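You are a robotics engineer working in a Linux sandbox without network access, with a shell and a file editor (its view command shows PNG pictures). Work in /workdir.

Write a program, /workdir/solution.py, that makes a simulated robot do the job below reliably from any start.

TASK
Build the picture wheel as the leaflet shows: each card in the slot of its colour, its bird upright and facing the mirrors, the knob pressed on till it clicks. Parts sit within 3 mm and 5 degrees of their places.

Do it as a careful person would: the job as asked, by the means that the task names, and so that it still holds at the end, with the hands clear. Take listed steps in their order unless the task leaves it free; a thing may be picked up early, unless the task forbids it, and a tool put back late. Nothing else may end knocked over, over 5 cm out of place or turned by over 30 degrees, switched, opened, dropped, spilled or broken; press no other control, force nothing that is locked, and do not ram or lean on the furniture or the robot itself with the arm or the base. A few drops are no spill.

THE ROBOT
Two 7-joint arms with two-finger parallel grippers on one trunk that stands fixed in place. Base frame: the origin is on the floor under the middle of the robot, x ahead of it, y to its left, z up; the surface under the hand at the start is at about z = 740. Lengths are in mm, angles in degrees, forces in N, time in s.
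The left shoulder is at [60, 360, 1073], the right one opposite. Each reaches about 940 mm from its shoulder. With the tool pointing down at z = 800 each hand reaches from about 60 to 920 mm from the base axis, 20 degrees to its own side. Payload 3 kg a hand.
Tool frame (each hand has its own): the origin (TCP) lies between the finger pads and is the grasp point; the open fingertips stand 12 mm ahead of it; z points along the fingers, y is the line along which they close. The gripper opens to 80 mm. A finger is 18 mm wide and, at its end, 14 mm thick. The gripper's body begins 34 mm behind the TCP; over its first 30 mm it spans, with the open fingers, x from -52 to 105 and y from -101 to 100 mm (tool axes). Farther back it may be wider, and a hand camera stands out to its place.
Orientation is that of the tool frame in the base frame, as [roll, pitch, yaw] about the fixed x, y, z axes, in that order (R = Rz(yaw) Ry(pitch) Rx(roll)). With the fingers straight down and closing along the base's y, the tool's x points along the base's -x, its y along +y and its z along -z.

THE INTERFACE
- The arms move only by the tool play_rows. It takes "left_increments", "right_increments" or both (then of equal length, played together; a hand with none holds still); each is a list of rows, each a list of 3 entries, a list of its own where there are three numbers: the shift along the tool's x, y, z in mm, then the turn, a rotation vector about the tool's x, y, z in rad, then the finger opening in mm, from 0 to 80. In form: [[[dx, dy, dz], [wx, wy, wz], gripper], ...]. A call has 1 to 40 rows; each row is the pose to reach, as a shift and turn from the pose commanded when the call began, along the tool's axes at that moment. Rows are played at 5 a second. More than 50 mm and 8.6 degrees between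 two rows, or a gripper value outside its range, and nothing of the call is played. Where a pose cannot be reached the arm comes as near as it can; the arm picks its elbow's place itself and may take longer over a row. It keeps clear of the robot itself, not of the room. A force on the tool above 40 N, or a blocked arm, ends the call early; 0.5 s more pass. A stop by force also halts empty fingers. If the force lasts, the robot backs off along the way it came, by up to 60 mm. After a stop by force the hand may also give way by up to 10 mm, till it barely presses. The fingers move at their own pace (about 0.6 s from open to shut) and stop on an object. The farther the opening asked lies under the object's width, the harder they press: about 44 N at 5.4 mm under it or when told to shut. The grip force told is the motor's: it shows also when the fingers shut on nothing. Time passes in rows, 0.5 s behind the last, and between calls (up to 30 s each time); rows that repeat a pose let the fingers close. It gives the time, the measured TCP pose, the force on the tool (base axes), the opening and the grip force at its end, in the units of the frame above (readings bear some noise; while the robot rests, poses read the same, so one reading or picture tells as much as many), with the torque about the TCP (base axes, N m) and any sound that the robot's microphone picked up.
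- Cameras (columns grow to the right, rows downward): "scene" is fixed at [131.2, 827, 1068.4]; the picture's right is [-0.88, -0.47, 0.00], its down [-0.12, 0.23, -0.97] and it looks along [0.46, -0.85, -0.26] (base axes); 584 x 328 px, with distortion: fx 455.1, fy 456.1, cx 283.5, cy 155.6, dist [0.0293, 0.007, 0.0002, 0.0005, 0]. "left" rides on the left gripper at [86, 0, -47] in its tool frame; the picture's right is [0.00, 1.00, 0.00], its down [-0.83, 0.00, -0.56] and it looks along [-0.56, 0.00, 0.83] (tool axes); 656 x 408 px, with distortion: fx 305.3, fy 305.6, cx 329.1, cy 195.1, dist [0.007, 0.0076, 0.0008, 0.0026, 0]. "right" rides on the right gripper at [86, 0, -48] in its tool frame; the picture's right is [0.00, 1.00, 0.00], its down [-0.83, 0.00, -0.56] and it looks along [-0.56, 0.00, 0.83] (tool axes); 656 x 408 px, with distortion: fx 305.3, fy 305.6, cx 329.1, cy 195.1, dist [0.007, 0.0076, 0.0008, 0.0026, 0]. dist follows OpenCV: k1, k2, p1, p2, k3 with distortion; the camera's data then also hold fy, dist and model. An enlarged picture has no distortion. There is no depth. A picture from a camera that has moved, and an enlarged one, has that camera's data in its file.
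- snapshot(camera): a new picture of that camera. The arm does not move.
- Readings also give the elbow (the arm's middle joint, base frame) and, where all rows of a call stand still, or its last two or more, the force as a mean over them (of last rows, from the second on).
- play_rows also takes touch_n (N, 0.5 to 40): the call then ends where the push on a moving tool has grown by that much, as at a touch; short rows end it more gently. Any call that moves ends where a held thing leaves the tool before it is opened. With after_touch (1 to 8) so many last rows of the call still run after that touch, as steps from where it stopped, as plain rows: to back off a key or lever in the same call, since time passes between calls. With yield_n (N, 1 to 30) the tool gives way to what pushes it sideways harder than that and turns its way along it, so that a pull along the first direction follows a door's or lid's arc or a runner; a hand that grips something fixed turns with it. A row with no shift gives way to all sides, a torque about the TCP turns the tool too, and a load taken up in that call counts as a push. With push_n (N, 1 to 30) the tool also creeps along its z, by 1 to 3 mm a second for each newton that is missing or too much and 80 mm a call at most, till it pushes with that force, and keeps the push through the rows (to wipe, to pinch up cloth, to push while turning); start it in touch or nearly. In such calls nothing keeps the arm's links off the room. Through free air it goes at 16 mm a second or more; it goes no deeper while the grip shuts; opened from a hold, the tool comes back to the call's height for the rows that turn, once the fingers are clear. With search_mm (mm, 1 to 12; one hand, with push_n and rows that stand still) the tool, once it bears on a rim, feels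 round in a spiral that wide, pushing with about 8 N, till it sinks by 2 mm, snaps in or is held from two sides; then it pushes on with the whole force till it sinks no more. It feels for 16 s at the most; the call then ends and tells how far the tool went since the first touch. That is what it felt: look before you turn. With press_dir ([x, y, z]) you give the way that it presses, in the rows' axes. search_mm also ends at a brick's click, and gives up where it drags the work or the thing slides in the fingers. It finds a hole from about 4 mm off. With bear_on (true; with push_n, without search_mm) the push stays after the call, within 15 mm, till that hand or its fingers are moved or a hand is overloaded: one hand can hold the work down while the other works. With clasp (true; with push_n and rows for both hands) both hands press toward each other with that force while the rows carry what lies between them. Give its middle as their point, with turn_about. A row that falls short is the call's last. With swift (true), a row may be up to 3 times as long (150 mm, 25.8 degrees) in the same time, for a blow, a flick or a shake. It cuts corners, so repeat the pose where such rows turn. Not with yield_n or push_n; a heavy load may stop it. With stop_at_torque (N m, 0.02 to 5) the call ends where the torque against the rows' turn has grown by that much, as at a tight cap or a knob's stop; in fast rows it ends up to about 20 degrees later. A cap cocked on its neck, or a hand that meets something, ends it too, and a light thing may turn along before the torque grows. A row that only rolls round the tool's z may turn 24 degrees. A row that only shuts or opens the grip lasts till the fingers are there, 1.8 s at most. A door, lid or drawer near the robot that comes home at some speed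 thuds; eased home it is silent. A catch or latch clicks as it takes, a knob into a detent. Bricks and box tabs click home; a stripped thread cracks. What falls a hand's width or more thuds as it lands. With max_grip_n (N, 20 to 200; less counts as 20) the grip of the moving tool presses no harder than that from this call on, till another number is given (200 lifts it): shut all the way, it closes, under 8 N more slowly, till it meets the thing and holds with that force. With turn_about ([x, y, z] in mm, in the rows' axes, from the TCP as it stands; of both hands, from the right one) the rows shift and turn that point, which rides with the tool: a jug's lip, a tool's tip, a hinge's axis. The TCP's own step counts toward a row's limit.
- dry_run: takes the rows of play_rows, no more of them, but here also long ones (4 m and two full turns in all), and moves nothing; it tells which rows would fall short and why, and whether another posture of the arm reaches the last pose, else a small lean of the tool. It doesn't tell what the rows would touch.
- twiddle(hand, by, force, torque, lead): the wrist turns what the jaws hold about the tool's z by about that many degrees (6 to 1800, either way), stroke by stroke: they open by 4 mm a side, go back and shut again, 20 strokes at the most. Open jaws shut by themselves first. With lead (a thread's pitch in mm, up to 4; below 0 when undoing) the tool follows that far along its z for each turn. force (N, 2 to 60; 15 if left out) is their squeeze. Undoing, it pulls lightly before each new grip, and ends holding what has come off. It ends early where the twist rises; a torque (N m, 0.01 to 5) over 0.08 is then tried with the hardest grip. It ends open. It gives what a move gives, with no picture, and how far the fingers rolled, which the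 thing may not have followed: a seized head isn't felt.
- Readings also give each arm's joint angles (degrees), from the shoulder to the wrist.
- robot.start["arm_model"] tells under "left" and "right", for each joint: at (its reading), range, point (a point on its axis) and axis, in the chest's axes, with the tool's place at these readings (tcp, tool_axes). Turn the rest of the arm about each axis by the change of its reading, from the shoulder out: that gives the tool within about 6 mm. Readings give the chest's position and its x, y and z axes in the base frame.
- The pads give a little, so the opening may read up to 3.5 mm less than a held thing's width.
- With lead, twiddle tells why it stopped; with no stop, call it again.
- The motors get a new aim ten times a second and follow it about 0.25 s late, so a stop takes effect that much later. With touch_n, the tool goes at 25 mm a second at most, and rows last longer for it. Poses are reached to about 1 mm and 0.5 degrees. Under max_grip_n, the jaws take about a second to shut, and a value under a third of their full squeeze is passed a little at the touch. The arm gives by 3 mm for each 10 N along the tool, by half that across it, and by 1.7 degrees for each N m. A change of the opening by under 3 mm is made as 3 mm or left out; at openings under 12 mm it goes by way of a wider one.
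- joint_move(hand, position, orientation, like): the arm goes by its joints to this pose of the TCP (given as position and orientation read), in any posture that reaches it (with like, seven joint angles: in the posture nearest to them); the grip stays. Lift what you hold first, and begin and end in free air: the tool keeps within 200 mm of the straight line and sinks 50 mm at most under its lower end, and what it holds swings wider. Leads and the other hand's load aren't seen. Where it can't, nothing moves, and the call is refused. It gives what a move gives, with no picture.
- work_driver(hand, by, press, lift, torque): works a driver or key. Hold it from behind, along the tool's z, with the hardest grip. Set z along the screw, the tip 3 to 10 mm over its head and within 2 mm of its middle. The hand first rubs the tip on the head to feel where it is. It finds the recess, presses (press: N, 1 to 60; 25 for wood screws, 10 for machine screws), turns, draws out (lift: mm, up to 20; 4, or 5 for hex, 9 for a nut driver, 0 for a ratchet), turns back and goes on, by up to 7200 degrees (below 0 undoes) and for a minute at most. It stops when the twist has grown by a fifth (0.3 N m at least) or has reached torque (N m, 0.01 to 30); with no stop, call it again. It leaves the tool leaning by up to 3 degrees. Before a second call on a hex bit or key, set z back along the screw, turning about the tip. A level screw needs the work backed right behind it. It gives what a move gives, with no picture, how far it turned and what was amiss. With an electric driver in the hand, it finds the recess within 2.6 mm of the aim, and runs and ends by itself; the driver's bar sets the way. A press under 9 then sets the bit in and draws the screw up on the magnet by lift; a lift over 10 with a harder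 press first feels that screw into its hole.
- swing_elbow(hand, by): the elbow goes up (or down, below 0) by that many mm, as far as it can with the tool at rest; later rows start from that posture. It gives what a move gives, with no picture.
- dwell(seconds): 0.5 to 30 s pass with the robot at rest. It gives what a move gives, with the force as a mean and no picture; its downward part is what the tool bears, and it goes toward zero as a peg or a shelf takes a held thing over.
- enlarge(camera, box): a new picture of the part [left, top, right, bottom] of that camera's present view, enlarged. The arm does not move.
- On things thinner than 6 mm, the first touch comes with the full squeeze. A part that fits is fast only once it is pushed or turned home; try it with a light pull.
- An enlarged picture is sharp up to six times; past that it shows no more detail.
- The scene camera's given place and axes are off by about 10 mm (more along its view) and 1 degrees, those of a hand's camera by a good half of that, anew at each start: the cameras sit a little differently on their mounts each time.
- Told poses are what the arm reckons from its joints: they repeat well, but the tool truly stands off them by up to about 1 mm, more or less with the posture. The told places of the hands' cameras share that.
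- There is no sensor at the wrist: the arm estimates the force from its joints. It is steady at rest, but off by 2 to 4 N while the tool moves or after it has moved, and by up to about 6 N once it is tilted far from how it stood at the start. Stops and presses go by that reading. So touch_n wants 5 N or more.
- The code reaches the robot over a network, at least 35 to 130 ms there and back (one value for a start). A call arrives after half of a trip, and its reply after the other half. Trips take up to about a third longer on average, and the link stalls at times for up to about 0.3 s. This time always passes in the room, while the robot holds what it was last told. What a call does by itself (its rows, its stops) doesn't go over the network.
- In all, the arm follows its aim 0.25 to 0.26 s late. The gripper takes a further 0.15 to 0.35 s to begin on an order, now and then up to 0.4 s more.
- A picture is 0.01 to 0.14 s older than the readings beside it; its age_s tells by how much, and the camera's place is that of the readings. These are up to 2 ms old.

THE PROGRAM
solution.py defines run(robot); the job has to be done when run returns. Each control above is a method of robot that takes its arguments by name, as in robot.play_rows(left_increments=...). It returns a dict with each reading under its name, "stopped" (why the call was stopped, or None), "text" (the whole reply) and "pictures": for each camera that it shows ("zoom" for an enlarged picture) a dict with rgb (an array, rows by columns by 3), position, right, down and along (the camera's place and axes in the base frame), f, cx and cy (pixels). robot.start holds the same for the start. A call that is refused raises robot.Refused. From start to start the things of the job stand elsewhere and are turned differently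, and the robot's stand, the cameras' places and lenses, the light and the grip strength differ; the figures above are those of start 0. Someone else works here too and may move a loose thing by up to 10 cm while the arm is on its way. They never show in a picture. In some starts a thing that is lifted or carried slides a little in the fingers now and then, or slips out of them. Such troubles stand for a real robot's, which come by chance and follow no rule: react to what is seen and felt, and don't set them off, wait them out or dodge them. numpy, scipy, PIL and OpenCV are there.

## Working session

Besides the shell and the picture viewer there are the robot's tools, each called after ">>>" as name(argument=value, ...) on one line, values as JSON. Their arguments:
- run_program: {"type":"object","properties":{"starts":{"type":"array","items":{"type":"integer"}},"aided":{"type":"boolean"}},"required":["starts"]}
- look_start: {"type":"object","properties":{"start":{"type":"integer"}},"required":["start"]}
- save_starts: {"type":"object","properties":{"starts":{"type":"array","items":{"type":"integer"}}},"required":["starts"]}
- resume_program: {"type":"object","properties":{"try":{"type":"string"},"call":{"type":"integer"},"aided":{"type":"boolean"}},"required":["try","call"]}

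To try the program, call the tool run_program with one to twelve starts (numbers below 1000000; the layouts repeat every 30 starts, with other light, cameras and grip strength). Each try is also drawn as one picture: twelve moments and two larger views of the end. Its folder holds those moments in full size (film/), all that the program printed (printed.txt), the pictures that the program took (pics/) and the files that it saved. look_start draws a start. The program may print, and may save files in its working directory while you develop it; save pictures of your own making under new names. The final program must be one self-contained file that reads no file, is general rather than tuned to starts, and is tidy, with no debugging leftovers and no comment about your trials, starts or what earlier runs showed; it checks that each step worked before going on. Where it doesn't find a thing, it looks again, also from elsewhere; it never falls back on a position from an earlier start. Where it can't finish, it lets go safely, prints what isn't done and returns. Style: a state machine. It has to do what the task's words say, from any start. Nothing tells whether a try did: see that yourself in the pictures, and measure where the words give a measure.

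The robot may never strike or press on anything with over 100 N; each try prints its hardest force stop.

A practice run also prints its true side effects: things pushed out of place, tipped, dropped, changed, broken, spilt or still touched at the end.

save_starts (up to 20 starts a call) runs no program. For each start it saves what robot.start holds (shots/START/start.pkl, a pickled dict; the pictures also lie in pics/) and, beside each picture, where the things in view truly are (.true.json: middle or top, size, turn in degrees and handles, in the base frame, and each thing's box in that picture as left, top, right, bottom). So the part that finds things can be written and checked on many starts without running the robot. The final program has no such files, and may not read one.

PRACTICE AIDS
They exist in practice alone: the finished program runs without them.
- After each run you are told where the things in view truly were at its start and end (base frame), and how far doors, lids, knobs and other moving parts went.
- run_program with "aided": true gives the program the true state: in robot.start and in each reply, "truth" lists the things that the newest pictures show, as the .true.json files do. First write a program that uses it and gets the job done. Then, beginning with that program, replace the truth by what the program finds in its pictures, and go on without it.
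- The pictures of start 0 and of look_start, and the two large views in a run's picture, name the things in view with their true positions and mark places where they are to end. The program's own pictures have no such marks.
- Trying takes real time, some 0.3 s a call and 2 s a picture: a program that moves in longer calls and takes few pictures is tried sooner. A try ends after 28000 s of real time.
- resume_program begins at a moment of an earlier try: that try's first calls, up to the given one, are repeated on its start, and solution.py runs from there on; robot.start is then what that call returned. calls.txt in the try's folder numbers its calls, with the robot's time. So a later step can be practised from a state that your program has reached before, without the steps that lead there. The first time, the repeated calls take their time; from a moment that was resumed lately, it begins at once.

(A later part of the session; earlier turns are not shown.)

```bash
cd /workdir && cat src/d_fit.py src/e_find.py
```

```text
# ---------------------------------------------------------------- fitting outlines to pictures

class Mount:
    """Where a camera sits on its hand, and how that hand's readings lie in the common frame."""

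    def __init__(self, picture, tcp):
        self.told = camera_axes(picture).T @ (np.asarray(picture["position"]) - tcp)
        self.reset()

    def reset(self):
        self.place, self.axes, self.offset = self.told, np.eye(3), np.zeros(3)


def camera_axes(picture):
    left, _, right = np.linalg.svd(np.column_stack([picture[k] for k in ("right", "down", "along")]))
    return left @ right


class View:
    """An undistorted picture with its camera; hidden lists the bodies known to stand in the way."""

    def __init__(self, picture, tcp, mount, hidden=()):
        self.rgb = cv2.GaussianBlur(np.asarray(picture["rgb"], np.float32), (0, 0), 0.6)
        self.f, self.middle = picture["f"], np.array([picture["cx"], picture["cy"]])
        self.told, self.tcp, self.mount, self.hidden = camera_axes(picture), np.asarray(tcp, float), mount, list(hidden)
        self.size = np.array(self.rgb.shape[1::-1])
        self.error = np.zeros(6)

    @property
    def place(self):
        return self.tcp + self.mount.offset + self.told @ self.mount.place + self.error[:3]

    @property
    def axes(self):
        return Rotation.from_rotvec(self.error[3:]).as_matrix() @ self.told @ self.mount.axes

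    def project(self, points):
        local = (np.asarray(points, float) - self.place) @ self.axes
        return self.middle + self.f * local[..., :2] / np.maximum(local[..., 2:], 1.0)

    def rays(self, pixels):
        flat = (np.asarray(pixels, float) - self.middle) / self.f
        return np.concatenate([flat, np.ones_like(flat[..., :1])], -1) @ self.axes.T

    def on_level(self, pixels, z):
        rays = self.rays(pixels)
        return self.place + rays * (z - self.place[2]) / np.minimum(rays[..., 2:], -1e-3)

    def scale(self, point):
        """Pixels to the millimetre at a point."""
        return self.f / max((point - self.place) @ self.axes[:, 2], 20.0)

    def shows(self, pixels, margin=3):
        return np.all((pixels >= margin) & (pixels <= self.size - 1 - margin), axis=-1)

    def colours(self, pixels):
        grid = np.asarray(pixels, np.float32)
        rows = grid.reshape(grid.shape[0], -1, 2)
        found = cv2.remap(self.rgb, rows, None, cv2.INTER_LINEAR, borderMode=cv2.BORDER_REPLICATE)
        return found.reshape(grid.shape[:-1] + (3,))


class Body:
    """Shapes at a pose. slack says how far that may be off: mm along and degrees about its axes."""

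    def __init__(self, shapes, at, slack=(0,) * 6):
        self.shapes, self.pose, self.slack = shapes, np.array(at, float), np.array(slack, float)
        self.quality, self.support = 0.0, 0

    @property
    def place(self):
        return self.pose[:3, 3]


def unhidden(eye, points, bodies, but=None):
    """Which points an eye sees past the solids of these bodies."""
    seen = np.ones(len(points), bool)
    lengths = np.linalg.norm(points - eye, axis=1)
    reach = 1 - 0.8 / lengths
    for body in bodies:
        back = inverse(body.pose)
        start = carry(back, eye)
        rays = carry(back, points) - start
        centres = np.array([shape.centre for shape in body.shapes]) - start
        misses = np.sum(centres ** 2, axis=1) - np.max((rays @ centres.T / lengths[:, None]) ** 2, axis=0, initial=0)
        for shape, miss in zip(body.shapes, misses):
            if shape is but or shape.planes is None or miss > shape.radius ** 2:
                continue
            rate = rays @ shape.planes[:, :3].T
            cut = -(shape.planes[:, :3] @ start + shape.planes[:, 3]) / np.where(np.abs(rate) < 1e-9, 1e-9, rate)
            enter = np.where(rate < -1e-9, cut, 0.0).max(axis=1)
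            leave = np.where(rate >= -1e-9, cut, np.inf).min(axis=1)
            seen &= ~((enter < leave) & (enter < reach))
    return seen


def outline(view, body, others):
    """Samples of a body's visible outline: for each shape its points, pixels and outward normals."""
    eye, found = view.place, []
    for shape in body.shapes:
        if shape.mark is None:
            continue
        points = carry(body.pose, shape.points)
        if ((points - eye) @ view.axes[:, 2]).min() < 15:
            continue
        if shape.facing is not None and angle(body.pose[:3, :3] @ shape.facing, eye - points[0]) > 80:
            continue
        pixels = view.project(points)
        first = cv2.convexHull(pixels.astype(np.float32), returnPoints=False)[:, 0]
        second = np.roll(first, -1)
        sides = pixels[second] - pixels[first]
        lengths = np.linalg.norm(sides, axis=1) + 1e-9
        count = int(np.clip(lengths.sum() / 5, 20, 120))
        cuts = np.maximum(np.round(lengths / lengths.sum() * count), lengths > 2.5).astype(int)
        if cuts.sum() < 16:
            cuts = np.maximum(cuts, 1)
        side = np.repeat(np.arange(len(first)), cuts)
        share = np.concatenate([(np.arange(n) + 0.5) / n for n in cuts if n])[:, None]
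        samples = points[first[side]] * (1 - share) + points[second[side]] * share
        normals = sides[side][:, ::-1] * (1, -1) / lengths[side, None]
        spots = view.project(samples)
        normals *= np.sign(np.sum(normals * (spots - pixels.mean(axis=0)), axis=1))[:, None]
        keep = view.shows(spots)
        keep[keep] = unhidden(eye, samples[keep], [body] + others + view.hidden, but=shape)
        if keep.any():
            found.append((shape, samples[keep], spots[keep], normals[keep]))
    return found


def edge_profiles(view, mark, spots, normals, reach):
    """Along each normal, from -reach to reach: how well the colours on both sides fit, and the slope."""
    steps = np.arange(-reach - 3, reach + 4)
    grid = spots[:, None] + normals[:, None] * steps[None, :, None]
    aside = 1.3 * normals[:, None, ::-1] * (1, -1)
    colours = (view.colours(grid) + view.colours(grid + aside) + view.colours(grid - aside)) / 3
    if mark == "any":
        contrast = 4 * np.linalg.norm(logs(colours[:, :-4]) - logs(colours[:, 4:]), axis=2)
    else:
        level = cue(mark, colours)
        contrast = level[:, :-4] - level[:, 4:]
    slope = np.linalg.norm(colours[:, 1:-3] - colours[:, 3:-1], axis=2)
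    return np.clip(contrast, 0, 1) * view.shows(grid[:, 2:-2], 1), slope


def best_shift(view, samples, reach):
    """The shift in the picture, up to reach pixels, that lays an outline best on its edges."""
    levels = []
    for shape, _, spots, normals in samples:
        contrast, slope = edge_profiles(view, shape.mark, spots, normals, reach)
        levels.append(contrast * slope / (slope + 6))
    level = np.vstack(levels).astype(np.float32)
    normals = np.vstack([s[3] for s in samples])
    width = 2 * max(1, reach // 16) + 1
    level = cv2.blur(cv2.dilate(level, np.ones((1, width), np.uint8)), (width, 1))
    steps = np.linspace(-reach, reach, min(2 * reach + 1, 41))
    shifts = np.array([(u, v) for u in steps for v in steps if u * u + v * v <= reach * reach])
    index = np.round(normals @ shifts.T).astype(int) + reach + 1
    score = np.take_along_axis(level, index, axis=1).mean(axis=0)
    return shifts[np.argmax(score - 0.03 * np.sum(shifts ** 2, axis=1) / reach ** 2)]


def match_edges(view, samples, window, shift=(0, 0)):
    """For each sample the distance to the best edge within the window, and that edge's worth."""
    offsets, worths = [], []
    for shape, _, spots, normals in samples:
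        lead = normals @ np.asarray(shift, float)
        contrast, slope = edge_profiles(view, shape.mark, spots + normals * lead[:, None], normals, window)
        before, here, after = slope[:, :-2], slope[:, 1:-1], slope[:, 2:]
        worth = contrast[:, 1:-1] * here / (here + 6) * ((here >= before) & (here > after))
        steps = np.arange(-window, window + 1)
        best = np.argmax(worth * np.exp(-0.8 * (steps / window) ** 2), axis=1)
        rows = np.arange(len(best))
        bend = (2 * here - before - after)[rows, best]
        fine = np.clip(0.5 * (after - before)[rows, best] / np.maximum(bend, 1e-3), -0.5, 0.5)
        offsets.append(lead + steps[best] + fine)
        worths.append(worth[rows, best])
    return np.concatenate(offsets), np.concatenate(worths)


def fit(views, bodies, reach=5.0, among=(), loose=0.15, calibrate=None, rounds=6):
    """Moves the bodies, within their slack, till their outlines lie on the edges in all views.

    reach is how far to search at first (mm), among what else may hide them, loose how far each view's
    place may be off (one number, or one for each view). With calibrate, that mount is adjusted too.
    Each body gets its quality, the share of its outline that lies on an edge, and its support, the
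    number of such samples.
    """
    for view in views:
        view.error = np.zeros(6)
    degree = np.radians(1)
    spread = [body.slack * ((1,) * 3 + (degree,) * 3) for body in bodies]
    spread += [np.repeat((each, 0.04 * degree), 3) for each in np.broadcast_to(loose, len(views))]
    spread += [np.repeat((8.0, 1.2 * degree), 3) * (calibrate is not None)]
    spread = np.concatenate(spread) + 1e-7
    total = np.zeros(len(spread))
    for step in range(rounds + 1):
        jacobians, offsets, weights, bounds = [], [], [], []
        for b, body in enumerate(bodies):
            hits = counted = 0
            for v, view in enumerate(views):
                samples = outline(view, body, [other for other in (*bodies, *among) if other is not body])
                if not samples:
                    continue
                scale = view.scale(body.place)
                window = int(max(3, round(np.clip(0.5 * reach * scale, 4, 14) * 0.6 ** step)))
                shift = best_shift(view, samples, int(np.clip(reach * scale, 4, 90))) if step == 0 else (0, 0)
                offset, worth = match_edges(view, samples, window, shift)
                hits += np.sum((worth > 0.15) & (np.abs(offset) < max(1.3, 0.2 * scale)))
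                counted += len(offset)
                points, spots, normals = (np.vstack([s[k] for s in samples]) for k in (1, 2, 3))
                depth = (points - view.place) @ view.axes[:, 2]
                outward = np.sum(normals * (spots - view.middle), axis=1)
                pull = np.column_stack([view.f * normals, -outward]) @ view.axes.T / depth[:, None]
                swing = np.cross(points - view.place, pull)
                jacobian = np.zeros((len(points), len(spread)))
                jacobian[:, 6 * b:6 * b + 3] = pull @ body.pose[:3, :3]
                jacobian[:, 6 * b + 3:6 * b + 6] = np.cross(points - body.place, pull) @ body.pose[:3, :3]
                column = 6 * (len(bodies) + v)
                jacobian[:, column:column + 6] = -np.hstack([pull, swing])
                jacobian[:, -6:] = -np.hstack([pull @ view.told, swing @ view.axes])
                jacobians.append(jacobian)
                offsets.append(offset)
                weights.append(np.where(worth > 0.1, worth, 0) * min(1.0, 80 / len(offset)) * 2)
                bounds.append(np.full(len(offset), max(0.7, 0.25 * window, 0.08 * scale)))
            body.quality, body.support = hits / max(counted, 12), int(hits)
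        if step == rounds or not jacobians:
            return bodies[0]
        jacobian = np.vstack(jacobians) * spread
        offset, weight, bound = np.concatenate(offsets), np.concatenate(weights), np.concatenate(bounds)
        robust = np.ones(len(offset)) if step == 0 else 1 / (1 + (offset / (3 * bound)) ** 2)
        for _ in range(5):
            weighted = jacobian.T * (weight * robust)
            change = np.linalg.solve(weighted @ jacobian + np.eye(len(spread)), weighted @ offset - total)
            robust = 1 / (1 + ((offset - jacobian @ change) / (2 * bound)) ** 2) ** 2
        total += change
        change = (change * spread).reshape(-1, 6)
        for body, move in zip(bodies, change):
            body.pose = body.pose @ pose(move[:3], Rotation.from_rotvec(move[3:]).as_matrix())
        for view, move in zip(views, change[len(bodies):]):
            view.error += move
        if calibrate is not None:
            calibrate.place = calibrate.place + change[-1, :3]
            calibrate.axes = calibrate.axes @ Rotation.from_rotvec(change[-1, 3:]).as_matrix()


# ---------------------------------------------------------------- finding things in one picture

WORKSPACE = ((230.0, 960.0), (-620.0, 620.0))
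GOOD = 0.5


def stain(name, rgb):
    """How much each pixel, from 0 to 1, has the colour of the named thing."""
    if name in COLOURS:
        return cue(name, rgb)
    log = logs(rgb)
    warm, blue, light = log[..., 0] - log[..., 1], log[..., 2] - log[..., 1], rgb.max(axis=-1)
    table = (warm < 0.02) & (warm > -0.42) & (blue < 0.1) & (blue > -0.42)
    usual = np.median(light[table]) if table.mean() > 0.03 else 120.0
    brass = (blue < -0.8) & (warm > 0.15) & (warm < 0.75)
    if name == "table":
        found = table
    elif name == "paper":
        found = (np.abs(warm - 0.04) < 0.1) & (np.abs(blue + 0.02) < 0.12) & (light > 1.2 * usual)
    elif name == "foot":
        found = (warm > 0.3) & (warm < 0.85) & (blue > -0.85) & (blue < -0.15) & (light < 1.6 * usual)
    elif name == "bearing":
        found = brass
    elif name == "knob":
        found = (warm > 0.8) & (blue > -0.6) & (blue < 0.15)
    else:
        found = (light < 1.15 * usual) & (warm > -0.02) & (warm < 0.4) & (blue > -0.28) & (blue < 0.3)
        found |= brass & (name == "drum")
    return found.astype(np.float32)


def from_above(view, picture, z, cell):
    """A one-channel picture laid onto a level: the map, where it is known, and its cells' places."""
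    xs, ys = (np.arange(low, high, cell) for low, high in WORKSPACE)
    places = np.stack([*np.meshgrid(xs, ys, indexing="ij"), np.full((len(xs), len(ys)), z)], axis=-1)
    pixels = view.project(places).astype(np.float32)
    known = view.shows(pixels, 0) & ((places - view.place) @ view.axes[:, 2] > 20)
    return cv2.remap(picture, pixels, None, cv2.INTER_LINEAR) * known, known, places


def disc_filter(radius):
    steps = np.arange(-int(radius) - 1, int(radius) + 2)
    kernel = (np.hypot(*np.meshgrid(steps, steps)) <= radius).astype(np.float32)
    return kernel / kernel.sum()


def spots_of(view, name, z, radius, count):
    """Places on a level where a round patch of the thing's colour stands out, the best first."""
    cell = max(1.5, radius / 12)
    picture = stain(name, view.rgb)
    if name in COLOURS:
        picture = cv2.GaussianBlur(picture, (0, 0), 1.5)
    laid, _, places = from_above(view, picture, z, cell)
    inner, outer = (cv2.filter2D(laid, -1, disc_filter(radius * k / cell)) for k in (1, 1.4))
    score = inner - (1.96 * outer - inner) / 0.96
    found = []
    while len(found) < count and score.max() > (0.012 if name in COLOURS else 0.15):
        row, column = np.unravel_index(np.argmax(score), score.shape)
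        found.append(places[row, column])
        cv2.circle(score, (int(column), int(row)), int(1.3 * radius / cell), 0.0, -1)
    return found


def colour_share(view, name, points, hidden):
    """The mean colour cue at those of the points that can be seen, and how many those are."""
    seen = view.shows(view.project(points)) & unhidden(view.place, points, hidden + view.hidden)
    if not seen.any():
        return 0.0, 0
    return float(cue(name, view.colours(view.project(points[seen]))).mean()), int(seen.sum())


def red_first(views, platter, hidden):
    """Turns a platter's pose by eighths till its slots have their colours; tells how well they do."""
    rim = box((-5.5, 5.5), np.linspace(-20, 20, 6), (SLOT_DEPTH,))
    votes, seen = np.zeros((8, 8)), np.zeros(8)
    for view in views:
        for k, slot in enumerate(SLOTS):
            points = carry(platter.pose @ slot, rim)
            points = points[view.shows(view.project(points)) & unhidden(view.place, points, hidden + view.hidden)]
            if len(points):
                rgb = view.colours(view.project(points))
                votes[k] += [cue(colour, rgb).sum() for colour in COLOURS]
                seen[k] += len(points)
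    scores = [np.trace(np.roll(votes, -k, axis=0)) for k in range(8)]
    platter.pose = platter.pose @ pose(axes=turn(Z, -45 * int(np.argmax(scores))))
    return max(scores) / max(seen.sum(), 12)


def find_leaflet(views, table):
    """A wedge that holds the standing leaflet, from the near edge of its paper; None if unseen."""
    points = []
    for view in views:
        paper = cv2.morphologyEx(stain("paper", view.rgb), cv2.MORPH_OPEN, np.ones((3, 3), np.uint8))
        laid, _, places = from_above(view, paper, table, 3.0)
        green = from_above(view, stain("table", view.rgb), table, 3.0)[0]
        before = cv2.blur(green, (1, 5), anchor=(0, 4))
        edge = (np.roll(laid, -2, axis=0) > 0.5) & (before > 0.7)
        edge[-2:] = False
        points.append(places[edge])
    points = np.vstack(points)[:, :2]
    best, most = None, 40
    for heading in np.arange(-40, 40.1, 1.0):
        depth = points @ toward(heading)[:2]
        counts, bounds = np.histogram(depth, np.arange(300, 1100, 4.0))
        counts = np.convolve(counts, np.ones(2), "valid")
        if counts.max() > most:
            best, most = (heading, bounds[np.argmax(counts) + 1]), counts.max()
    if best is None:
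        return None
    local = points @ turn(Z, best[0])[:2, :2]
    low, high = np.percentile(local[np.abs(local[:, 0] - best[1]) < 6, 1], (1, 99))
    spare = max(10.0, 420 - (high - low))
    ends = (low - spare, high + spare)
    wedge = np.vstack([box((0, 200), ends, (0,)), box((170, 200), ends, (268,))])
    return Body([Shape(wedge)], pose(toward(best[0]) * best[1] + Z * table, turn(Z, best[0])))


def clutter(view, tool, inner, outer, levels):
    """How many sharp edges (boards, pegs, holders) the picture shows where the fingers will sweep."""
    side = [(x, s * y, 12.0) for s in (1, -1) for x in np.linspace(-10.5, 10.5, 15) for y in np.arange(inner, outer, 1.2)]
    points = carry(tool, side)
    pixels = np.vstack([view.project(points * (1, 1, 0) + Z * z) for z in levels])
    step = max(1.5, 0.5 * view.scale(tool[:3, 3]))
    around = logs(view.colours(pixels[:, None] + np.array([(1, 0), (-1, 0), (0, 1), (0, -1)]) * step))
    slope = np.hypot(*(np.abs(around[:, k] - around[:, k + 1]).max(axis=1) for k in (0, 2)))
    return float(np.mean(slope > 0.2))


def find_hole(view, centre):
    """The direction in which the knob's hole opens and how plainly it shows in this view."""
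    eye = unit(view.place - centre)
    ways = sphere(1.0, 900)
    ways = ways[ways @ eye > np.cos(np.radians(66))]
    for spacing in (None, 2.5, 1.0):
        if spacing is not None:
            steps = np.radians(spacing) * np.arange(-3, 4)
            ways = (box(steps, steps, (1,)) / np.sqrt(1 + np.add.outer(steps ** 2, steps ** 2).reshape(-1, 1))) @ align(Z, best).T
        across = np.cross(ways, unit(np.cross(eye, (0.3, 0.5, 0.8))))
        across /= np.linalg.norm(across, axis=1, keepdims=True)
        frames = np.stack([across, np.cross(ways, across), ways], axis=1)
        levels = []
        for radius, height in ((1.4, 10.0), (2.7, 10.0), (5.6, 10.6)):
            points = centre + ring(radius, height, 16) @ frames
            seen = unhidden(view.place, points.reshape(-1, 3), view.hidden).reshape(-1, 16)
            seen &= (points - centre) @ eye > 2
            levels.append(np.where(seen, logs(view.colours(view.project(points)))[..., 0], np.nan))
        step = np.minimum(levels[2] - np.fmax(levels[0], levels[1]), 1.0)
        usable = np.isfinite(step).sum(axis=1) >= 11
        ranked = np.sort(np.where(np.isfinite(step), step, 0.3), axis=1)
        score = np.where(usable, 0.6 * ranked[:, :6].mean(axis=1) + 0.4 * ranked.mean(axis=1), -1)
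        best = ways[np.argmax(score)]
    return best, float(score.max())
```

```bash
cd /workdir && cat src/f_hand.py src/g_scene.py dev/hooks.py dev/tr.sh dev/build.py
```

```text
# ---------------------------------------------------------------- moving a hand

class Trouble(Exception):
    """A step did not go as it should."""


class Hand:
    """One arm with its gripper and camera. All hands share one list, whose item is the last reading."""

    def __init__(self, robot, name, readings):
        self.robot, self.name, self.readings = robot, name, readings
        self.side = 1 if name == "left" else -1
        picture = robot.start["pictures"][name]
        self.mount = Mount(picture, np.array(self.read("position")))
        self.lens = self.tool[:3, :3].T @ camera_axes(picture)
        self.f, self.middle = picture["f"], np.array([picture["cx"], picture["cy"]])
        self.size = np.array(picture["rgb"].shape[1::-1])
        self.opening = 80.0
        self.part, self.hold, self.hold_width = None, None, 0.0
        self.heard = ""

    def read(self, key):
        return self.readings[0][f"{self.name}_{key}"]

    @property
    def tool(self):
        axes = Rotation.from_euler("xyz", self.read("orientation"), degrees=True).as_matrix()
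        return pose(self.read("position") + self.mount.offset, axes)

    @property
    def width(self):
        return self.read("grip_width")

    @property
    def eye(self):
        """The camera's pose in the tool frame."""
        return pose(self.lens @ self.mount.place, self.lens @ self.mount.axes)

    @property
    def load(self):
        """The pose of the part in the fingers."""
        return self.tool @ self.hold

    def shapes(self):
        """Gripper and load, in the tool frame."""
        held = [shape.moved(self.hold, False) for shape in MODELS[self.part]] if self.part else []
        return fingers(max(self.width, self.opening)) + PALM + held

    def body(self):
        return Body(fingers(self.width) + PALM, self.tool)

    def roll(self, at):
        """A pose's yaw on the wrist's own scale: 0 in the middle of its range, not wrapped within it."""
        return wrap(yaw_of(at) + 80 * self.side)

    def play(self, rows, **options):
        try:
            reply = self.robot.play_rows(**{f"{self.name}_increments": rows}, **options)
        except self.robot.Refused as refusal:
            raise Trouble(f"a move was refused: {refusal}") from refusal
        self.readings[0] = reply
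        self.heard += reply["text"]
        if self.part and self.opening == 0 and self.width < 0.5 * self.hold_width:
            part, self.part = self.part, None
            raise Trouble(f"the {part} slipped out of the fingers")
        return reply["stopped"]

    def between(self, start, end, shares):
        """Poses on the way from start to end, turning the way round that the wrist allows."""
        swing = self.roll(end) - self.roll(start)
        rest = Rotation.from_matrix(start[:3, :3].T @ turn(Z, -swing) @ end[:3, :3]).as_rotvec()
        return [pose(start[:3, 3] + share * (end[:3, 3] - start[:3, 3]),
                     turn(Z, share * swing) @ start[:3, :3] @ Rotation.from_rotvec(share * rest).as_matrix())
                for share in shares]

    def move(self, *targets, step=40.0, rest=0, **options):
        """Goes through the poses in straight lines, step mm a row; tells why it stopped, if it did."""
        path, last = [], self.tool
        for target in targets:
            swing = abs(self.roll(target) - self.roll(last))
            bend = twist(pose(axes=turn(Z, self.roll(target) - self.roll(last))) @ last, target)
            count = int(np.ceil(max(gap(last, target) / step, (swing + bend) / 8.0, 1e-3)))
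            path += self.between(last, target, np.arange(1, count + 1) / count)
            last = target
        path += [last] * rest
        origin = self.tool
        while path:
            rows = []
            while path and len(rows) < 40 and (not rows or abs(self.roll(path[0]) - self.roll(origin)) < 150):
                last = path.pop(0)
                change = inverse(origin) @ last
                rows.append([change[:3, 3].tolist(), Rotation.from_matrix(change[:3, :3]).as_rotvec().tolist(), self.opening])
            stopped = self.play(rows, **options)
            if stopped:
                return stopped
            origin = last
        return None

    def reach(self, *targets, **options):
        """Like move, through free air: the last pose has to be reached."""
        for _ in range(2):
            stopped = self.move(*targets, **options)
            if gap(self.tool, targets[-1]) < 5 and twist(self.tool, targets[-1]) < 3:
                return
            if stopped:
                break
            targets = targets[-1:]
        raise Trouble(f"the {self.name} hand did not get where it should")

    def settle(self, target, within=0.45):
        """Takes out most of what is left between the tool and a pose."""
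        for _ in range(4):
            if gap(self.tool, target) < within and twist(self.tool, target) < 0.5:
                return
            far = gap(self.tool, target) > 2 or twist(self.tool, target) > 2
            self.move(self.between(self.tool, target, [1.0 if far else 0.7])[0], step=12)

    def lower(self, target, touch=8.0, step=4.0):
        """Goes slowly to a pose till something is met; tells how far above the pose that left it."""
        for _ in range(2):
            before = np.array(self.read("wrist_force"))
            stopped = self.move(target, step=step, touch_n=touch)
            left = self.tool[2, 3] - target[2, 3]
            if not stopped or left < 1.5 or np.linalg.norm(self.read("wrist_force") - before) > 0.5 * touch:
                break
        return left

    def feel_in(self, force):
        """Feels round for the hole that the load bears on, and pushes it down till it sinks no more."""
        still = [[0.0] * 3, [0.0] * 3, self.opening]
        self.play([still] * 2, push_n=force, search_mm=3, press_dir=(self.tool[:3, :3].T @ -Z).tolist())

    def grip(self, opening, force=None):
        self.opening = float(opening)
        still = [[0.0] * 3, [0.0] * 3, self.opening]
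        self.play([still] * 2, **({"max_grip_n": force} if force else {}))

    def release(self, opening):
        self.part = None
        self.grip(min(opening, 80.0))

    def vantage(self, point, distance, yaw, pitch):
        """The tool's pose from which the camera looks straight at a point."""
        axes = tool_axes(yaw, pitch)
        return pose(point - axes @ (self.eye[:3, 3] + distance * self.eye[:3, 2]), axes)

    def look(self, point=None, radius=None, hidden=()):
        """A picture that holds a ball of this radius round a point, or else the whole view."""
        half, middle = self.size / 2, self.size / 2
        if point is not None:
            local = carry(inverse(self.tool @ self.eye), point)
            if local[2] > 20:
                slant = np.linalg.norm(local) / local[2]
                half = half * np.clip(radius * slant * self.f / local[2] / half[1], 1 / 6, 1)
                middle = np.clip(self.middle + self.f * local[:2] / local[2], half, self.size - half)
        corners = np.round(np.concatenate([middle - half, middle + half])).astype(int).tolist()
        picture = self.robot.enlarge(camera=self.name, box=corners)["pictures"]["zoom"]
        return View(picture, self.read("position"), self.mount, [Body(fingers(self.width), self.tool), *hidden])


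# ---------------------------------------------------------------- what is known of the table

# For each kind of thing: the height and the radius of its patch of colour, seen from above.
PATCH = {"foot": (8, 58), "platter": (14, 58), "drum": (56, 32), "bearing": (12, 14), "knob": (15, 12),
         **dict.fromkeys(COLOURS, (40, 24))}


class Scene:
    """The poses last measured, and what has been built so far. The foot's yaw is the platter's."""

    def __init__(self):
        self.table, self.leaflet = 740.0, None
        self.at, self.built = {}, []
        self.wheel_shapes = list(MODELS["foot"])

    @staticmethod
    def on_foot(name):
        """A part's place in the frame of the foot."""
        if name in COLOURS:
            return pose(Z * SEAT["platter"]) @ SLOTS[COLOURS.index(name)]
        return pose(Z * SEAT[name])

    def seat(self, name):
        return self.at["foot"] @ self.on_foot(name)

    def set_built(self, names):
        self.built = list(names)
        self.wheel_shapes = MODELS["foot"] + [shape.moved(self.on_foot(name), name == "platter" or shape.mark == "brass")
                                              for name in self.built for shape in MODELS[name]]

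    def wheel(self, slack=0.0):
        """The foot with all that is built on it."""
        at = pose((*self.at["foot"][:2, 3], self.table), turn(Z, bearing_of(self.at["foot"][:3, 0])))
        return Body(self.wheel_shapes, at, (slack, slack, slack / 3, 0.15, 0.15, 2 * slack * ("platter" in self.built)))

    def shapes(self, name):
        return self.wheel_shapes if name == "foot" else MODELS[name] + [HOLDER] * (name in COLOURS)

    def bodies(self, but=None):
        found = [Body(self.shapes(name), at) for name, at in self.at.items() if name != but and name not in self.built]
        return found + [self.leaflet] * (self.leaflet is not None)

    def obstacles(self, but=None):
        return np.vstack([cloud(body.shapes, body.pose) for body in self.bodies(but)] + [np.zeros((1, 3))])

    def lies(self, name, spot):
        """The ways in which a thing may lie near a spot, as bodies to be fitted."""
        if name == "foot":
            height, slack = 0, (12, 12, 3, 0.1, 0.1, 8)
            ways = [turn(Z, yaw) for yaw in ((0, 15, 30) if "platter" in self.built else (0,))]
        elif name == "knob":
            height, slack, ways = 16, (12, 12, 6, 0, 0, 0), [np.eye(3)]
        elif name == "bearing":
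            height, slack = 11, (12, 12, 6, 15, 15, 0)
            ways = [np.eye(3)] + [turn(toward(heading), 35) for heading in range(0, 360, 60)]
        elif name in COLOURS:
            height, slack, ways = BOARD, (15, 15, 0.7, 1, 2, 12), [turn(Z, yaw) for yaw in (172, 188)]
        else:
            tilt = 7 if name == "drum" else 2
            height, slack, ways = 5, (12, 12, 4, tilt, tilt, 10), [turn(Z, yaw) for yaw in (0, 11, 22, 34)]
        return [Body(self.shapes(name), pose((*spot[:2], self.table + height), axes), slack) for axes in ways]

    def recognise(self, views, name, bodies, reach):
        """The best fit of any of these bodies to the views."""
        among = self.bodies(but=name)
        best = max((fit(views, [body], reach, among, rounds=4) for body in bodies), key=lambda body: body.quality)
        fit(views, [best], 1.5, among, loose=0.4, rounds=4)
        if name == "platter" or (name == "foot" and "platter" in self.built):
            lift = self.on_foot("platter") if name == "foot" else pose()
            platter = Body(MODELS["platter"], best.pose @ lift)
            best.quality *= red_first(views, platter, among + [best]) > 0.3
            best.pose = platter.pose @ inverse(lift)
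        return best

    def sightings(self, view, name):
        """What may be the thing in a wide view, the likeliest first."""
        kind = "platter" if name == "foot" and "platter" in self.built else name
        height, radius = PATCH[kind]
        spots = spots_of(view, kind, self.table + height + (SEAT["platter"] if kind != name else 0), radius, 5)
        spots = [spot for spot in spots if unhidden(view.place, spot[None], self.bodies(but=name))[0]]
        found = [self.recognise([view], name, self.lies(name, spot), 16) for spot in spots]
        return sorted((body for body in found if body.quality > 0.3), key=lambda body: -body.quality)

    def seated_fit(self, views, name):
        """The part as the views show it, in its place on the wheel or caught a little above it."""
        built = self.built
        self.set_built([each for each in built if each != name])
        wheel = fit(views, [self.wheel(1.5)], 4, self.bodies(but="foot") + [Body(MODELS[name], self.seat(name))], loose=0.6)
        if wheel.quality > GOOD:
            self.at["foot"] = wheel.pose
        seat = self.seat(name)
        if name in COLOURS:
            home = [Body(MODELS[name], seat @ pose(axes=turn(Y, lean)), (0.4, 0.8, 0.5, 1, 2, 1)) for lean in (0, -5, 5)]
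            high = [Body(MODELS[name], shifted(seat, Z * up), (1.5, 2, 2, 4, 3, 3)) for up in (4, 9)]
        else:
            turns = [turn(Z, yaw) for yaw in {"platter": (0, 15, 30), "drum": (0, 15, 30)}.get(name, (0,))]
            tilt, spin = (0, 0) if name == "knob" else (1.5, 6)
            home = [Body(MODELS[name], seat @ pose(axes=each), (0.7, 0.7, 2, tilt, tilt, spin)) for each in turns]
            high = [Body(MODELS[name], seat @ pose(Z * up, each), (1.5, 1.5, 5, 2 * tilt, 2 * tilt, spin))
                    for up in {"knob": (5, 10), "drum": (11, 22, 50)}.get(name, (15, 30, 45, 60, 75)) for each in turns]
        part = self.recognise(views, name, home, 3)
        if part.quality < 0.7:
            other = self.recognise(views, name, high, 6)
            part = other if other.quality > part.quality + 0.08 else part
        self.set_built(built)
        return part

    def is_seated(self, name, part):
        off = carry(inverse(self.seat(name)), part.place)
        upright = name == "knob" or angle(part.pose[:3, 2], Z) < (8 if name in COLOURS else 4)
        return part.quality > GOOD and upright and np.hypot(*off[:2]) < 2.5 and off[2] < (1.2 if name == "knob" else 2.2)


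# ================= dev hooks (not part of the final program)
import pickle as _pk, time as _time, traceback as _tb
np.set_printoptions(precision=1, suppress=True, linewidth=200)
_TN = {'foot': 'walnut wheel foot', 'bearing': 'brass bearing', 'platter': 'slotted platter', 'drum': 'mirror drum', 'knob': 'ball knob'}
_LOG, _TRUTH, _OUT = [], {}, []
def _say(*a):
    _OUT.append(' '.join(str(x) for x in a))
    if globals().get('_LIVE'): print(_OUT[-1])
class _Rec:
    def __init__(s, r): s.r, s.start, s.Refused, s.clock = r, r.start, r.Refused, 0; _LOG.append(('start', {}, r.start))
    def __getattr__(s, m):
        def call(**kw):
            try: rep = getattr(s.r, m)(**kw)
            except s.Refused as e:
                _LOG.append((m, kw, str(e))); _say('  REFUSED', e); raise
            lite = dict(rep)
            if 'pictures' in rep: lite['pictures'] = {k: {a: b for a, b in p.items() if a != 'rgb'} for k, p in rep['pictures'].items()}
            _LOG.append((m, kw, lite)); s.clock = rep.get('clock', s.clock)
            for t in rep.get('truth') or []: _TRUTH[t['name']] = (t, len(_LOG) - 1)
            if m != 'enlarge':
                extra = [l for l in rep['text'].split('\n') if not l.startswith(('left_', 'right_', 'chest', 'clock')) and 'joints allow' not in l and l.strip()]
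                if extra:
                    h = 'left' if 'left_increments' in kw else 'right'
                    _say('  #%d' % (len(_LOG) - 1), h, rep.get(h + '_position'), 'F', rep.get(h + '_wrist_force'), 'w', rep.get(h + '_grip_width'), ' | '.join(extra)[:200])
            return rep
        return call
def _vs(name, at):
    t, n = _TRUTH.get(_TN.get(name, name + ' bird card'), (None, 0))
    if t is None or n < len(_LOG) - 3: return ''
    mid = {'foot': 59.5, 'bearing': 0, 'platter': 14, 'drum': 31, 'knob': 0}.get(name, 26)
    per = {'platter': 360, 'drum': 45}.get(name, 360); off = {'platter': 90, 'drum': 0}.get(name, -90)
    yaw = '' if name in ('foot', 'bearing', 'knob') else 'dyaw %.1f' % wrap(bearing_of(at[:3, 0]) - t['yaw'] - off, per)
    return 'ERR %s tilt %.0f/%s %s' % (carry(at, Z * mid) - t['centre'], angle(at[:3, 2], Z), t['tilt'], yaw)
def _wrap(cls, m, after):
    f = getattr(cls, m)
    def g(s, *a, **k):
        r = f(s, *a, **k); after(s, r, *a, **k); return r
    setattr(cls, m, g)
_wrap(Job, 'measure', lambda s, r, hand, name, rough: _say('  measure', name, r, s.scene.at[name][:3, 3] if r else rough[:3, 3], _vs(name, s.scene.at[name]) if r else '', 'q %.2f' % _LASTFIT[0][0].quality))
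def _rel(s):
    a, b = _TRUTH.get(_TN.get(s.name, s.name + ' bird card')), _TRUTH.get(_TN['foot'])
    if not a or not b: return ''
    mid = {'bearing': 0, 'platter': 14, 'drum': 31, 'knob': 0}.get(s.name, 26)
    return 'REL %s' % (carry(s.hand.load, Z * mid) - a[0]['centre'] - carry(s.scene.at['foot'], Z * 59.5) + b[0]['centre'])
_wrap(Job, 'refit_load', lambda s, r, *a, **k: _say('  load moved %.1f' % r, 'hold', s.hand.hold[:3, 3], 'lean %.1f' % angle(s.hand.hold[:3, 2], -Z), _rel(s), 'q', [round(float(b.quality), 2) for b in _LASTFIT[0]]))
_wrap(Scene, 'seated_fit', lambda s, r, views, name: _say('  at seat', name, 'q %.2f' % r.quality, 'off', (inverse(s.seat(name)) @ r.pose)[:3, 3], 'lean %.1f' % angle(r.pose[:3, 2], Z), 'yaw %.1f' % wrap(bearing_of(r.pose[:3, 0]) - bearing_of(s.seat(name)[:3, 0]), 45), _vs(name, r.pose)))
_wrap(Job, 'calibrate', lambda s, r, hand: _say('  calibrated', hand.name, hand.eye[:3, 3], s.scene.at['foot'][:3, 3], _vs('foot', s.scene.at['foot']), 'q %.2f' % _LASTFIT[0][0].quality))
_wrap(Job, 'best_grasp', lambda s, r: _say('  grasp at', r[:3, 3], 'yaw %.0f' % yaw_of(r), 'lean %.0f' % angle(r[:3, 2], -Z)))
_wrap(Job, 'straighten', lambda s, r, c: _say('  straightened', c))
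_wrap(Job, 'twist_drum', lambda s, r, by, back: _say('  twisted drum %.1f' % by))
_wrap(Hand, 'lower', lambda s, r, *a, **k: _say('  lower left %.1f' % r, 'F', s.read('wrist_force')))
_LASTFIT = [None]; _FITS = []
_fit = fit
def fit(views, bodies, *a, **k):
    r = _fit(views, bodies, *a, **k); _LASTFIT[0] = bodies
    if globals().get('_LIVE'): _FITS.append((len(_LOG) - 1, views, [Body(b.shapes, b.pose) for b in bodies], [b.quality for b in bodies], list(k.get('among', a[1] if len(a) > 1 else ())), [v.error.copy() for v in views]))
    return r
_fh = find_hole
def find_hole(view, centre):
    w, sc = _fh(view, centre); _say('  hole', w * 10, 'alpha %.0f score %.2f' % (angle(w, -Z), sc), _TRUTH.get('ball knob', ({},))[0].get('tilt')); return w, sc
_SNAPS = []
import copy as _copy
def _snap(j):
    plain = lambda o, skip: {k: v for k, v in vars(o).items() if k not in skip}
    lf = j.scene.leaflet
    return _copy.deepcopy(dict(job=plain(j, ('left', 'right', 'hand', 'other', 'scene', 'views')), hand=j.hand.name, scene=plain(j.scene, ('leaflet', 'wheel_shapes')),
        leaflet=None if lf is None else (lf.shapes[0].points, lf.pose), hands={h.name: (plain(h, ('robot', 'readings', 'mount')), vars(h.mount)) for h in (j.left, j.right)}))
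def _restore(robot, d):
    j = Job.__new__(Job); readings = [robot.start]
    if not globals().get('_RESUMED_READING') is None and 'left_position' not in robot.start: readings = [_RESUMED_READING]
    for n, (hv, mv) in d['hands'].items():
        h = Hand.__new__(Hand); vars(h).update(hv); h.robot, h.readings = robot, readings; h.mount = Mount.__new__(Mount); vars(h.mount).update(mv); setattr(j, n, h)
    j.scene = Scene(); vars(j.scene).update(d['scene']); j.scene.set_built(j.scene.built)
    if d['leaflet']: j.scene.leaflet = Body([Shape(d['leaflet'][0])], d['leaflet'][1])
    vars(j).update(globals().get('_DEFAULTS', {})); vars(j).update(d['job']); j.views = []; j.hand = getattr(j, d['hand']); j.other = j.partner(j.hand)
    return j
def _state(m):
    f = getattr(Job, m)
    def g(s):
        _say('[%s %s] #%d t=%.0f' % (m, s.name, len(_LOG) - 1, s.left.robot.clock))
        _SNAPS.append((len(_LOG) - 1, m, _snap(s)))
        try: return f(s)
        except Trouble as e:
            _say('  TROUBLE', e, '#%d' % (len(_LOG) - 1), 'q', [round(float(b.quality), 2) for b in _LASTFIT[0] or []]); raise
    setattr(Job, m, g)
for _m in 'survey locate grasp inspect_card inspect_knob set_down aim insert check turn_wheel review recover give_up finish press stand_up'.split():
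    if hasattr(Job, _m): _state(_m)
def run(robot):
    global _JOB
    rec = _Rec(robot); t0 = _time.process_time()
    try:
        if globals().get('_RESUME'):
            _JOB = _restore(rec, _RESUME[2]); _JOB.run(getattr(_JOB, _RESUME[1]))
        else:
            _JOB = Job(rec); _JOB.run()
    except Exception as e:
        if globals().get('_LIVE'): raise
        _say(_tb.format_exc()); print(_tb.format_exc()[-600:])
    finally:
        if not globals().get('_LIVE'):
            _pk.dump(_LOG, open('rec.pkl', 'wb')); _pk.dump(_SNAPS, open('snaps.pkl', 'wb')); open('trace.txt', 'w').write('\n'.join(_OUT) + '\n')
            print('calls', len(_LOG), 'clock', rec.clock, 'cpu %.0f' % (_time.process_time() - t0))
#!/bin/bash
# tr.sh RUN [grep pattern]
sed -E 's/the force on the tool changed by as much as was asked.*/TOUCH/; s/np.float64\(([0-9.]+)\)/\1/g; s/ +/ /g; s/tilt //g' /workdir/runs/$1/trace.txt | cut -c1-${W:-200}
"""build.py [final] [resume RUN CALL [state]] [extra.py]"""
import sys,glob,re,pickle,base64
s=''.join(open(f).read() if i==0 else '\n'+open(f).read() for i,f in enumerate(sorted(glob.glob('/workdir/src/*.py'))))
s=re.sub(r'\n{4,}','\n\n\n',s).rstrip()+'\n'
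if 'final' not in sys.argv: s+=open('/workdir/dev/hooks.py').read()
def resume_text(run,call,state=None):
    snap=[x for x in pickle.load(open(f'/workdir/runs/{run}/snaps.pkl','rb')) if x[0]==call and state in (None,x[1])][-1]
    L=pickle.load(open(f'/workdir/runs/{run}/rec.pkl','rb'))
    last=[{k:v for k,v in e[2].items() if k.startswith(('left_','right_'))} for e in L[:call+1] if isinstance(e[2],dict) and 'left_position' in e[2]][-1]
    print('resume at',snap[:2])
    return '\nimport base64\n_RESUME, _RESUMED_READING = _pk.loads(base64.b64decode(%r))\n'%base64.b64encode(pickle.dumps((snap,last)))
if __name__=='__main__':
    A=sys.argv[1:]
    if 'resume' in A:
        i=A.index('resume'); s+=resume_text(A[i+1],int(A[i+2]),A[i+3] if len(A)>i+3 and not A[i+3].endswith('.py') else None)
    for a in A:
        if a.endswith('.py'): s+=open(a).read()
    open('/workdir/solution.py','w').write(s); compile(s,'solution.py','exec'); print(len(s.split('\n')),'lines')
```

>>> run_program(starts=[0,2,18,4], aided=true)

```text
start 0: the program ran to its end; ended at 555 s after 353 calls; force stops 0; side effects: none; picture: runs/012_start0/film.png
truly, at the start (base frame, mm): walnut wheel foot middle [531.0, 58.0, 799.0], turned 46.0 degrees; brass bearing middle [464.0, 347.0, 753.0], turned -64.0 degrees; slotted platter middle [625.0, 348.0, 762.0], turned -46.0 degrees; mirror drum middle [623.0, -138.0, 779.0], turned -11.0 degrees; red bird card middle [551.0, -157.0, 774.0], turned -84.0 degrees; orange bird card middle [487.0, -218.0, 774.0], turned -84.0 degrees; yellow bird card middle [562.0, -264.0, 774.0], turned -84.0 degrees; green bird card middle [476.0, -110.0, 774.0], turned -84.0 degrees; teal bird card middle [492.0, -271.0, 774.0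], turned -84.0 degrees; blue bird card middle [556.0, -211.0, 774.0], turned -84.0 degrees; purple bird card middle [481.0, -164.0, 774.0], turned -84.0 degrees; pink bird card middle [545.0, -103.0, 774.0], turned -84.0 degrees; ball knob middle [389.0, -161.0, 751.0], turned 48.0 degrees; platter board middle [590.0, 349.0, 750.0], turned -91.0 degrees; bird card board middle [578.0, -181.0, 748.0], turned -84.0 degrees
truly, at the end (base frame, mm): walnut wheel foot middle [531.0, 58.0, 799.0], turned 46.0 degrees; brass bearing middle [532.0, 58.0, 775.0], turned 72.0 degrees; slotted platter middle [531.0, 58.0, 794.0], turned 144.0 degrees; mirror drum middle [531.0, 58.0, 817.0], turned 100.0 degrees; red bird card middle [490.0, 2.0, 812.0], turned 144.0 degrees; orange bird card middle [462.0, 47.0, 812.0], turned 99.0 degrees; yellow bird card middle [475.0, 99.0, 812.0], turned 54.0 degrees; green bird card middle [520.0, 127.0, 812.0], turned 9.0 degrees; teal bird card middle [573.0, 115.0, 812.0], turned -36.0 degrees; blue bird card middle [601.0, 69.0, 812.0], turned -81.0 degrees; purple bird card middle [588.0, 17.0, 812.0], turned -126.0 degrees; pink bird card middle [542.0, -11.0, 812.0], turned -171.0 degrees; ball knob middle [389.0, -161.0, 751.0], turned 48.0 degrees; platter board middle [590.0, 349.0, 750.0], turned -91.0 degrees
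knob: the right hand did not get where it should
knob: the right hand did not get where it should
knob: the right hand did not get where it should
knob: the right hand did not get where it should
knob: the right hand did not get where it should
knob: the right hand did not get where it should
knob: the right hand did not get where it should
knob: the right hand did not get where it should
Not done: knob
calls 354 clock 554.5 cpu 30

start 2: the program ran to its end; ended at 632 s after 401 calls; force stops 0; side effects: none; picture: runs/012_start2/film.png
truly, at the start (base frame, mm): walnut wheel foot middle [454.0, 73.0, 799.0], turned 107.0 degrees; brass bearing middle [451.0, 318.0, 753.0], turned -44.0 degrees; slotted platter middle [615.0, 326.0, 762.0], turned -47.0 degrees; mirror drum middle [694.0, -70.0, 775.0], turned -140.0 degrees; red bird card middle [567.0, -186.0, 774.0], turned -91.0 degrees; orange bird card middle [496.0, -239.0, 774.0], turned -91.0 degrees; yellow bird card middle [565.0, -294.0, 774.0], turned -91.0 degrees; green bird card middle [497.0, -131.0, 774.0], turned -91.0 degrees; teal bird card middle [495.0, -293.0, 774.0], turned -91.0 degrees; blue bird card middle [566.0, -240.0, 774.0], turned -91.0 degrees; purple bird card middle [497.0, -185.0, 774.0], turned -91.0 degrees; pink bird card middle [567.0, -132.0, 774.0], turned -91.0 degrees; ball knob middle [717.0, -301.0, 759.0], turned -5.0 degrees; bird card board middle [591.0, -213.0, 748.0], turned -91.0 degrees; platter board middle [580.0, 327.0, 750.0], turned -92.0 degrees
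truly, at the end (base frame, mm): walnut wheel foot middle [454.0, 74.0, 799.0], turned 107.0 degrees; brass bearing middle [454.0, 74.0, 775.0], turned 67.0 degrees; slotted platter middle [454.0, 74.0, 794.0], turned 155.0 degrees; mirror drum middle [454.0, 74.0, 817.0], turned -24.0 degrees; red bird card middle [424.0, 11.0, 812.0], turned 155.0 degrees; orange bird card middle [388.0, 51.0, 812.0], turned 110.0 degrees; yellow bird card middle [390.0, 104.0, 812.0], turned 65.0 degrees; green bird card middle [430.0, 140.0, 812.0], turned 20.0 degrees; teal bird card middle [483.0, 138.0, 812.0], turned -25.0 degrees; blue bird card middle [517.0, 98.0, 812.0], turned -70.0 degrees; purple bird card middle [517.0, 45.0, 812.0], turned -115.0 degrees; pink bird card middle [478.0, 9.0, 812.0], turned -160.0 degrees; ball knob middle [717.0, -301.0, 759.0], turned -5.0 degrees; platter board middle [580.0, 327.0, 750.0], turned -92.0 degrees
pink: the right hand did not get where it should
knob: the right hand did not get where it should
knob: the right hand did not get where it should
knob: the right hand did not get where it should
knob: the right hand did not get where it should
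knob: the right hand did not get where it should
knob: the right hand did not get where it should
knob: the right hand did not get where it should
knob: the right hand did not get where it should
Not done: knob
calls 402 clock 631.5 cpu 26

start 18: the program ran to its end; ended at 647 s after 396 calls; force stops 0; side effects: none; picture: runs/012_start18/film.png
truly, at the start (base frame, mm): walnut wheel foot middle [653.0, 21.0, 799.0], turned -47.0 degrees; brass bearing middle [521.0, 270.0, 752.0], turned -50.0 degrees; slotted platter middle [690.0, 261.0, 762.0], turned -44.0 degrees; mirror drum middle [731.0, -207.0, 779.0], turned -152.0 degrees; red bird card middle [578.0, -240.0, 774.0], turned -88.0 degrees; orange bird card middle [510.0, -296.0, 774.0], turned -88.0 degrees; yellow bird card middle [581.0, -348.0, 774.0], turned -88.0 degrees; green bird card middle [507.0, -188.0, 774.0], turned -88.0 degrees; teal bird card middle [511.0, -350.0, 774.0], turned -88.0 degrees; blue bird card middle [580.0, -294.0, 774.0], turned -88.0 degrees; purple bird card middle [508.0, -242.0, 774.0], turned -88.0 degrees; pink bird card middle [577.0, -186.0, 774.0], turned -88.0 degrees; ball knob middle [701.0, -317.0, 759.0], turned 159.0 degrees; platter board middle [655.0, 260.0, 750.0], turned -89.0 degrees; bird card board middle [604.0, -266.0, 748.0], turned -88.0 degrees; picture wheel leaflet middle [965.0, 40.0, 873.0], turned -100.0 degrees
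truly, at the end (base frame, mm): walnut wheel foot middle [653.0, 20.0, 799.0], turned -47.0 degrees; slotted platter middle [653.0, 20.0, 794.0], turned 154.0 degrees; mirror drum middle [653.0, 20.0, 817.0], turned -72.0 degrees; red bird card middle [622.0, -42.0, 812.0], turned 154.0 degrees; orange bird card middle [587.0, -2.0, 812.0], turned 109.0 degrees; yellow bird card middle [590.0, 51.0, 812.0], turned 64.0 degrees; green bird card middle [631.0, 87.0, 812.0], turned 18.0 degrees; teal bird card middle [684.0, 83.0, 812.0], turned -26.0 degrees; blue bird card middle [720.0, 43.0, 812.0], turned -71.0 degrees; purple bird card middle [716.0, -10.0, 812.0], turned -116.0 degrees; pink bird card middle [676.0, -46.0, 812.0], turned -161.0 degrees; ball knob middle [700.0, -317.0, 759.0], turned 159.0 degrees; bird card board middle [604.0, -266.0, 748.0], turned -88.0 degrees
knob: the right hand did not get where it should
knob: the right hand did not get where it should
knob: the right hand did not get where it should
knob: the right hand did not get where it should
knob: the right hand did not get where it should
knob: the right hand did not get where it should
knob: the right hand did not get where it should
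knob: the right hand did not get where it should
Not done: knob
calls 397 clock 647.1 cpu 31

start 4: the program ran to its end; ended at 641 s after 418 calls; force stops 0; side effects: prax knob is still touched; picture: runs/012_start4/film.png
truly, at the start (base frame, mm): walnut wheel foot middle [372.0, -8.0, 799.0], turned 78.0 degrees; brass bearing middle [386.0, 336.0, 753.0], turned -100.0 degrees; slotted platter middle [519.0, 312.0, 762.0], turned -55.0 degrees; mirror drum middle [549.0, -187.0, 779.0], turned -42.0 degrees; red bird card middle [455.0, -183.0, 774.0], turned -90.0 degrees; orange bird card middle [385.0, -237.0, 774.0], turned -90.0 degrees; yellow bird card middle [455.0, -291.0, 774.0], turned -90.0 degrees; green bird card middle [385.0, -129.0, 774.0], turned -90.0 degrees; teal bird card middle [385.0, -291.0, 774.0], turned -90.0 degrees; blue bird card middle [455.0, -237.0, 774.0], turned -90.0 degrees; purple bird card middle [385.0, -183.0, 774.0], turned -90.0 degrees; pink bird card middle [455.0, -129.0, 774.0], turned -90.0 degrees; ball knob middle [640.0, -293.0, 751.0], turned -91.0 degrees; picture wheel leaflet middle [830.0, 159.0, 873.0], turned -100.0 degrees; bird card board middle [480.0, -210.0, 748.0], turned -90.0 degrees
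truly, at the end (base frame, mm): walnut wheel foot middle [372.0, -8.0, 799.0], turned 78.0 degrees; slotted platter middle [372.0, -8.0, 794.0], turned 155.0 degrees; mirror drum middle [371.0, -8.0, 817.0], turned 66.0 degrees; red bird card middle [341.0, -71.0, 812.0], turned 155.0 degrees; orange bird card middle [306.0, -32.0, 812.0], turned 110.0 degrees; yellow bird card middle [309.0, 22.0, 812.0], turned 64.0 degrees; green bird card middle [348.0, 58.0, 812.0], turned 20.0 degrees; teal bird card middle [402.0, 55.0, 812.0], turned -25.0 degrees; blue bird card middle [437.0, 15.0, 812.0], turned -70.0 degrees; purple bird card middle [435.0, -38.0, 812.0], turned -115.0 degrees; pink bird card middle [395.0, -74.0, 812.0], turned -160.0 degrees; ball knob middle [328.0, -317.0, 991.0], turned -66.0 degrees; platter board middle [485.0, 318.0, 750.0], turned -100.0 degrees; bird card board middle [480.0, -209.0, 748.0], turned -90.0 degrees
knob: the right hand did not get where it should
knob: the right hand did not get where it should
knob: the right hand did not get where it should
knob: the right hand did not get where it should
knob: the right hand did not get where it should
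knob: the right hand did not get where it should
knob: the right hand did not get where it should
knob: the right hand did not get where it should
knob: the right hand did not get where it should
knob: the right hand did not get where it should
Not done: knob
calls 419 clock 640.6 cpu 33
```

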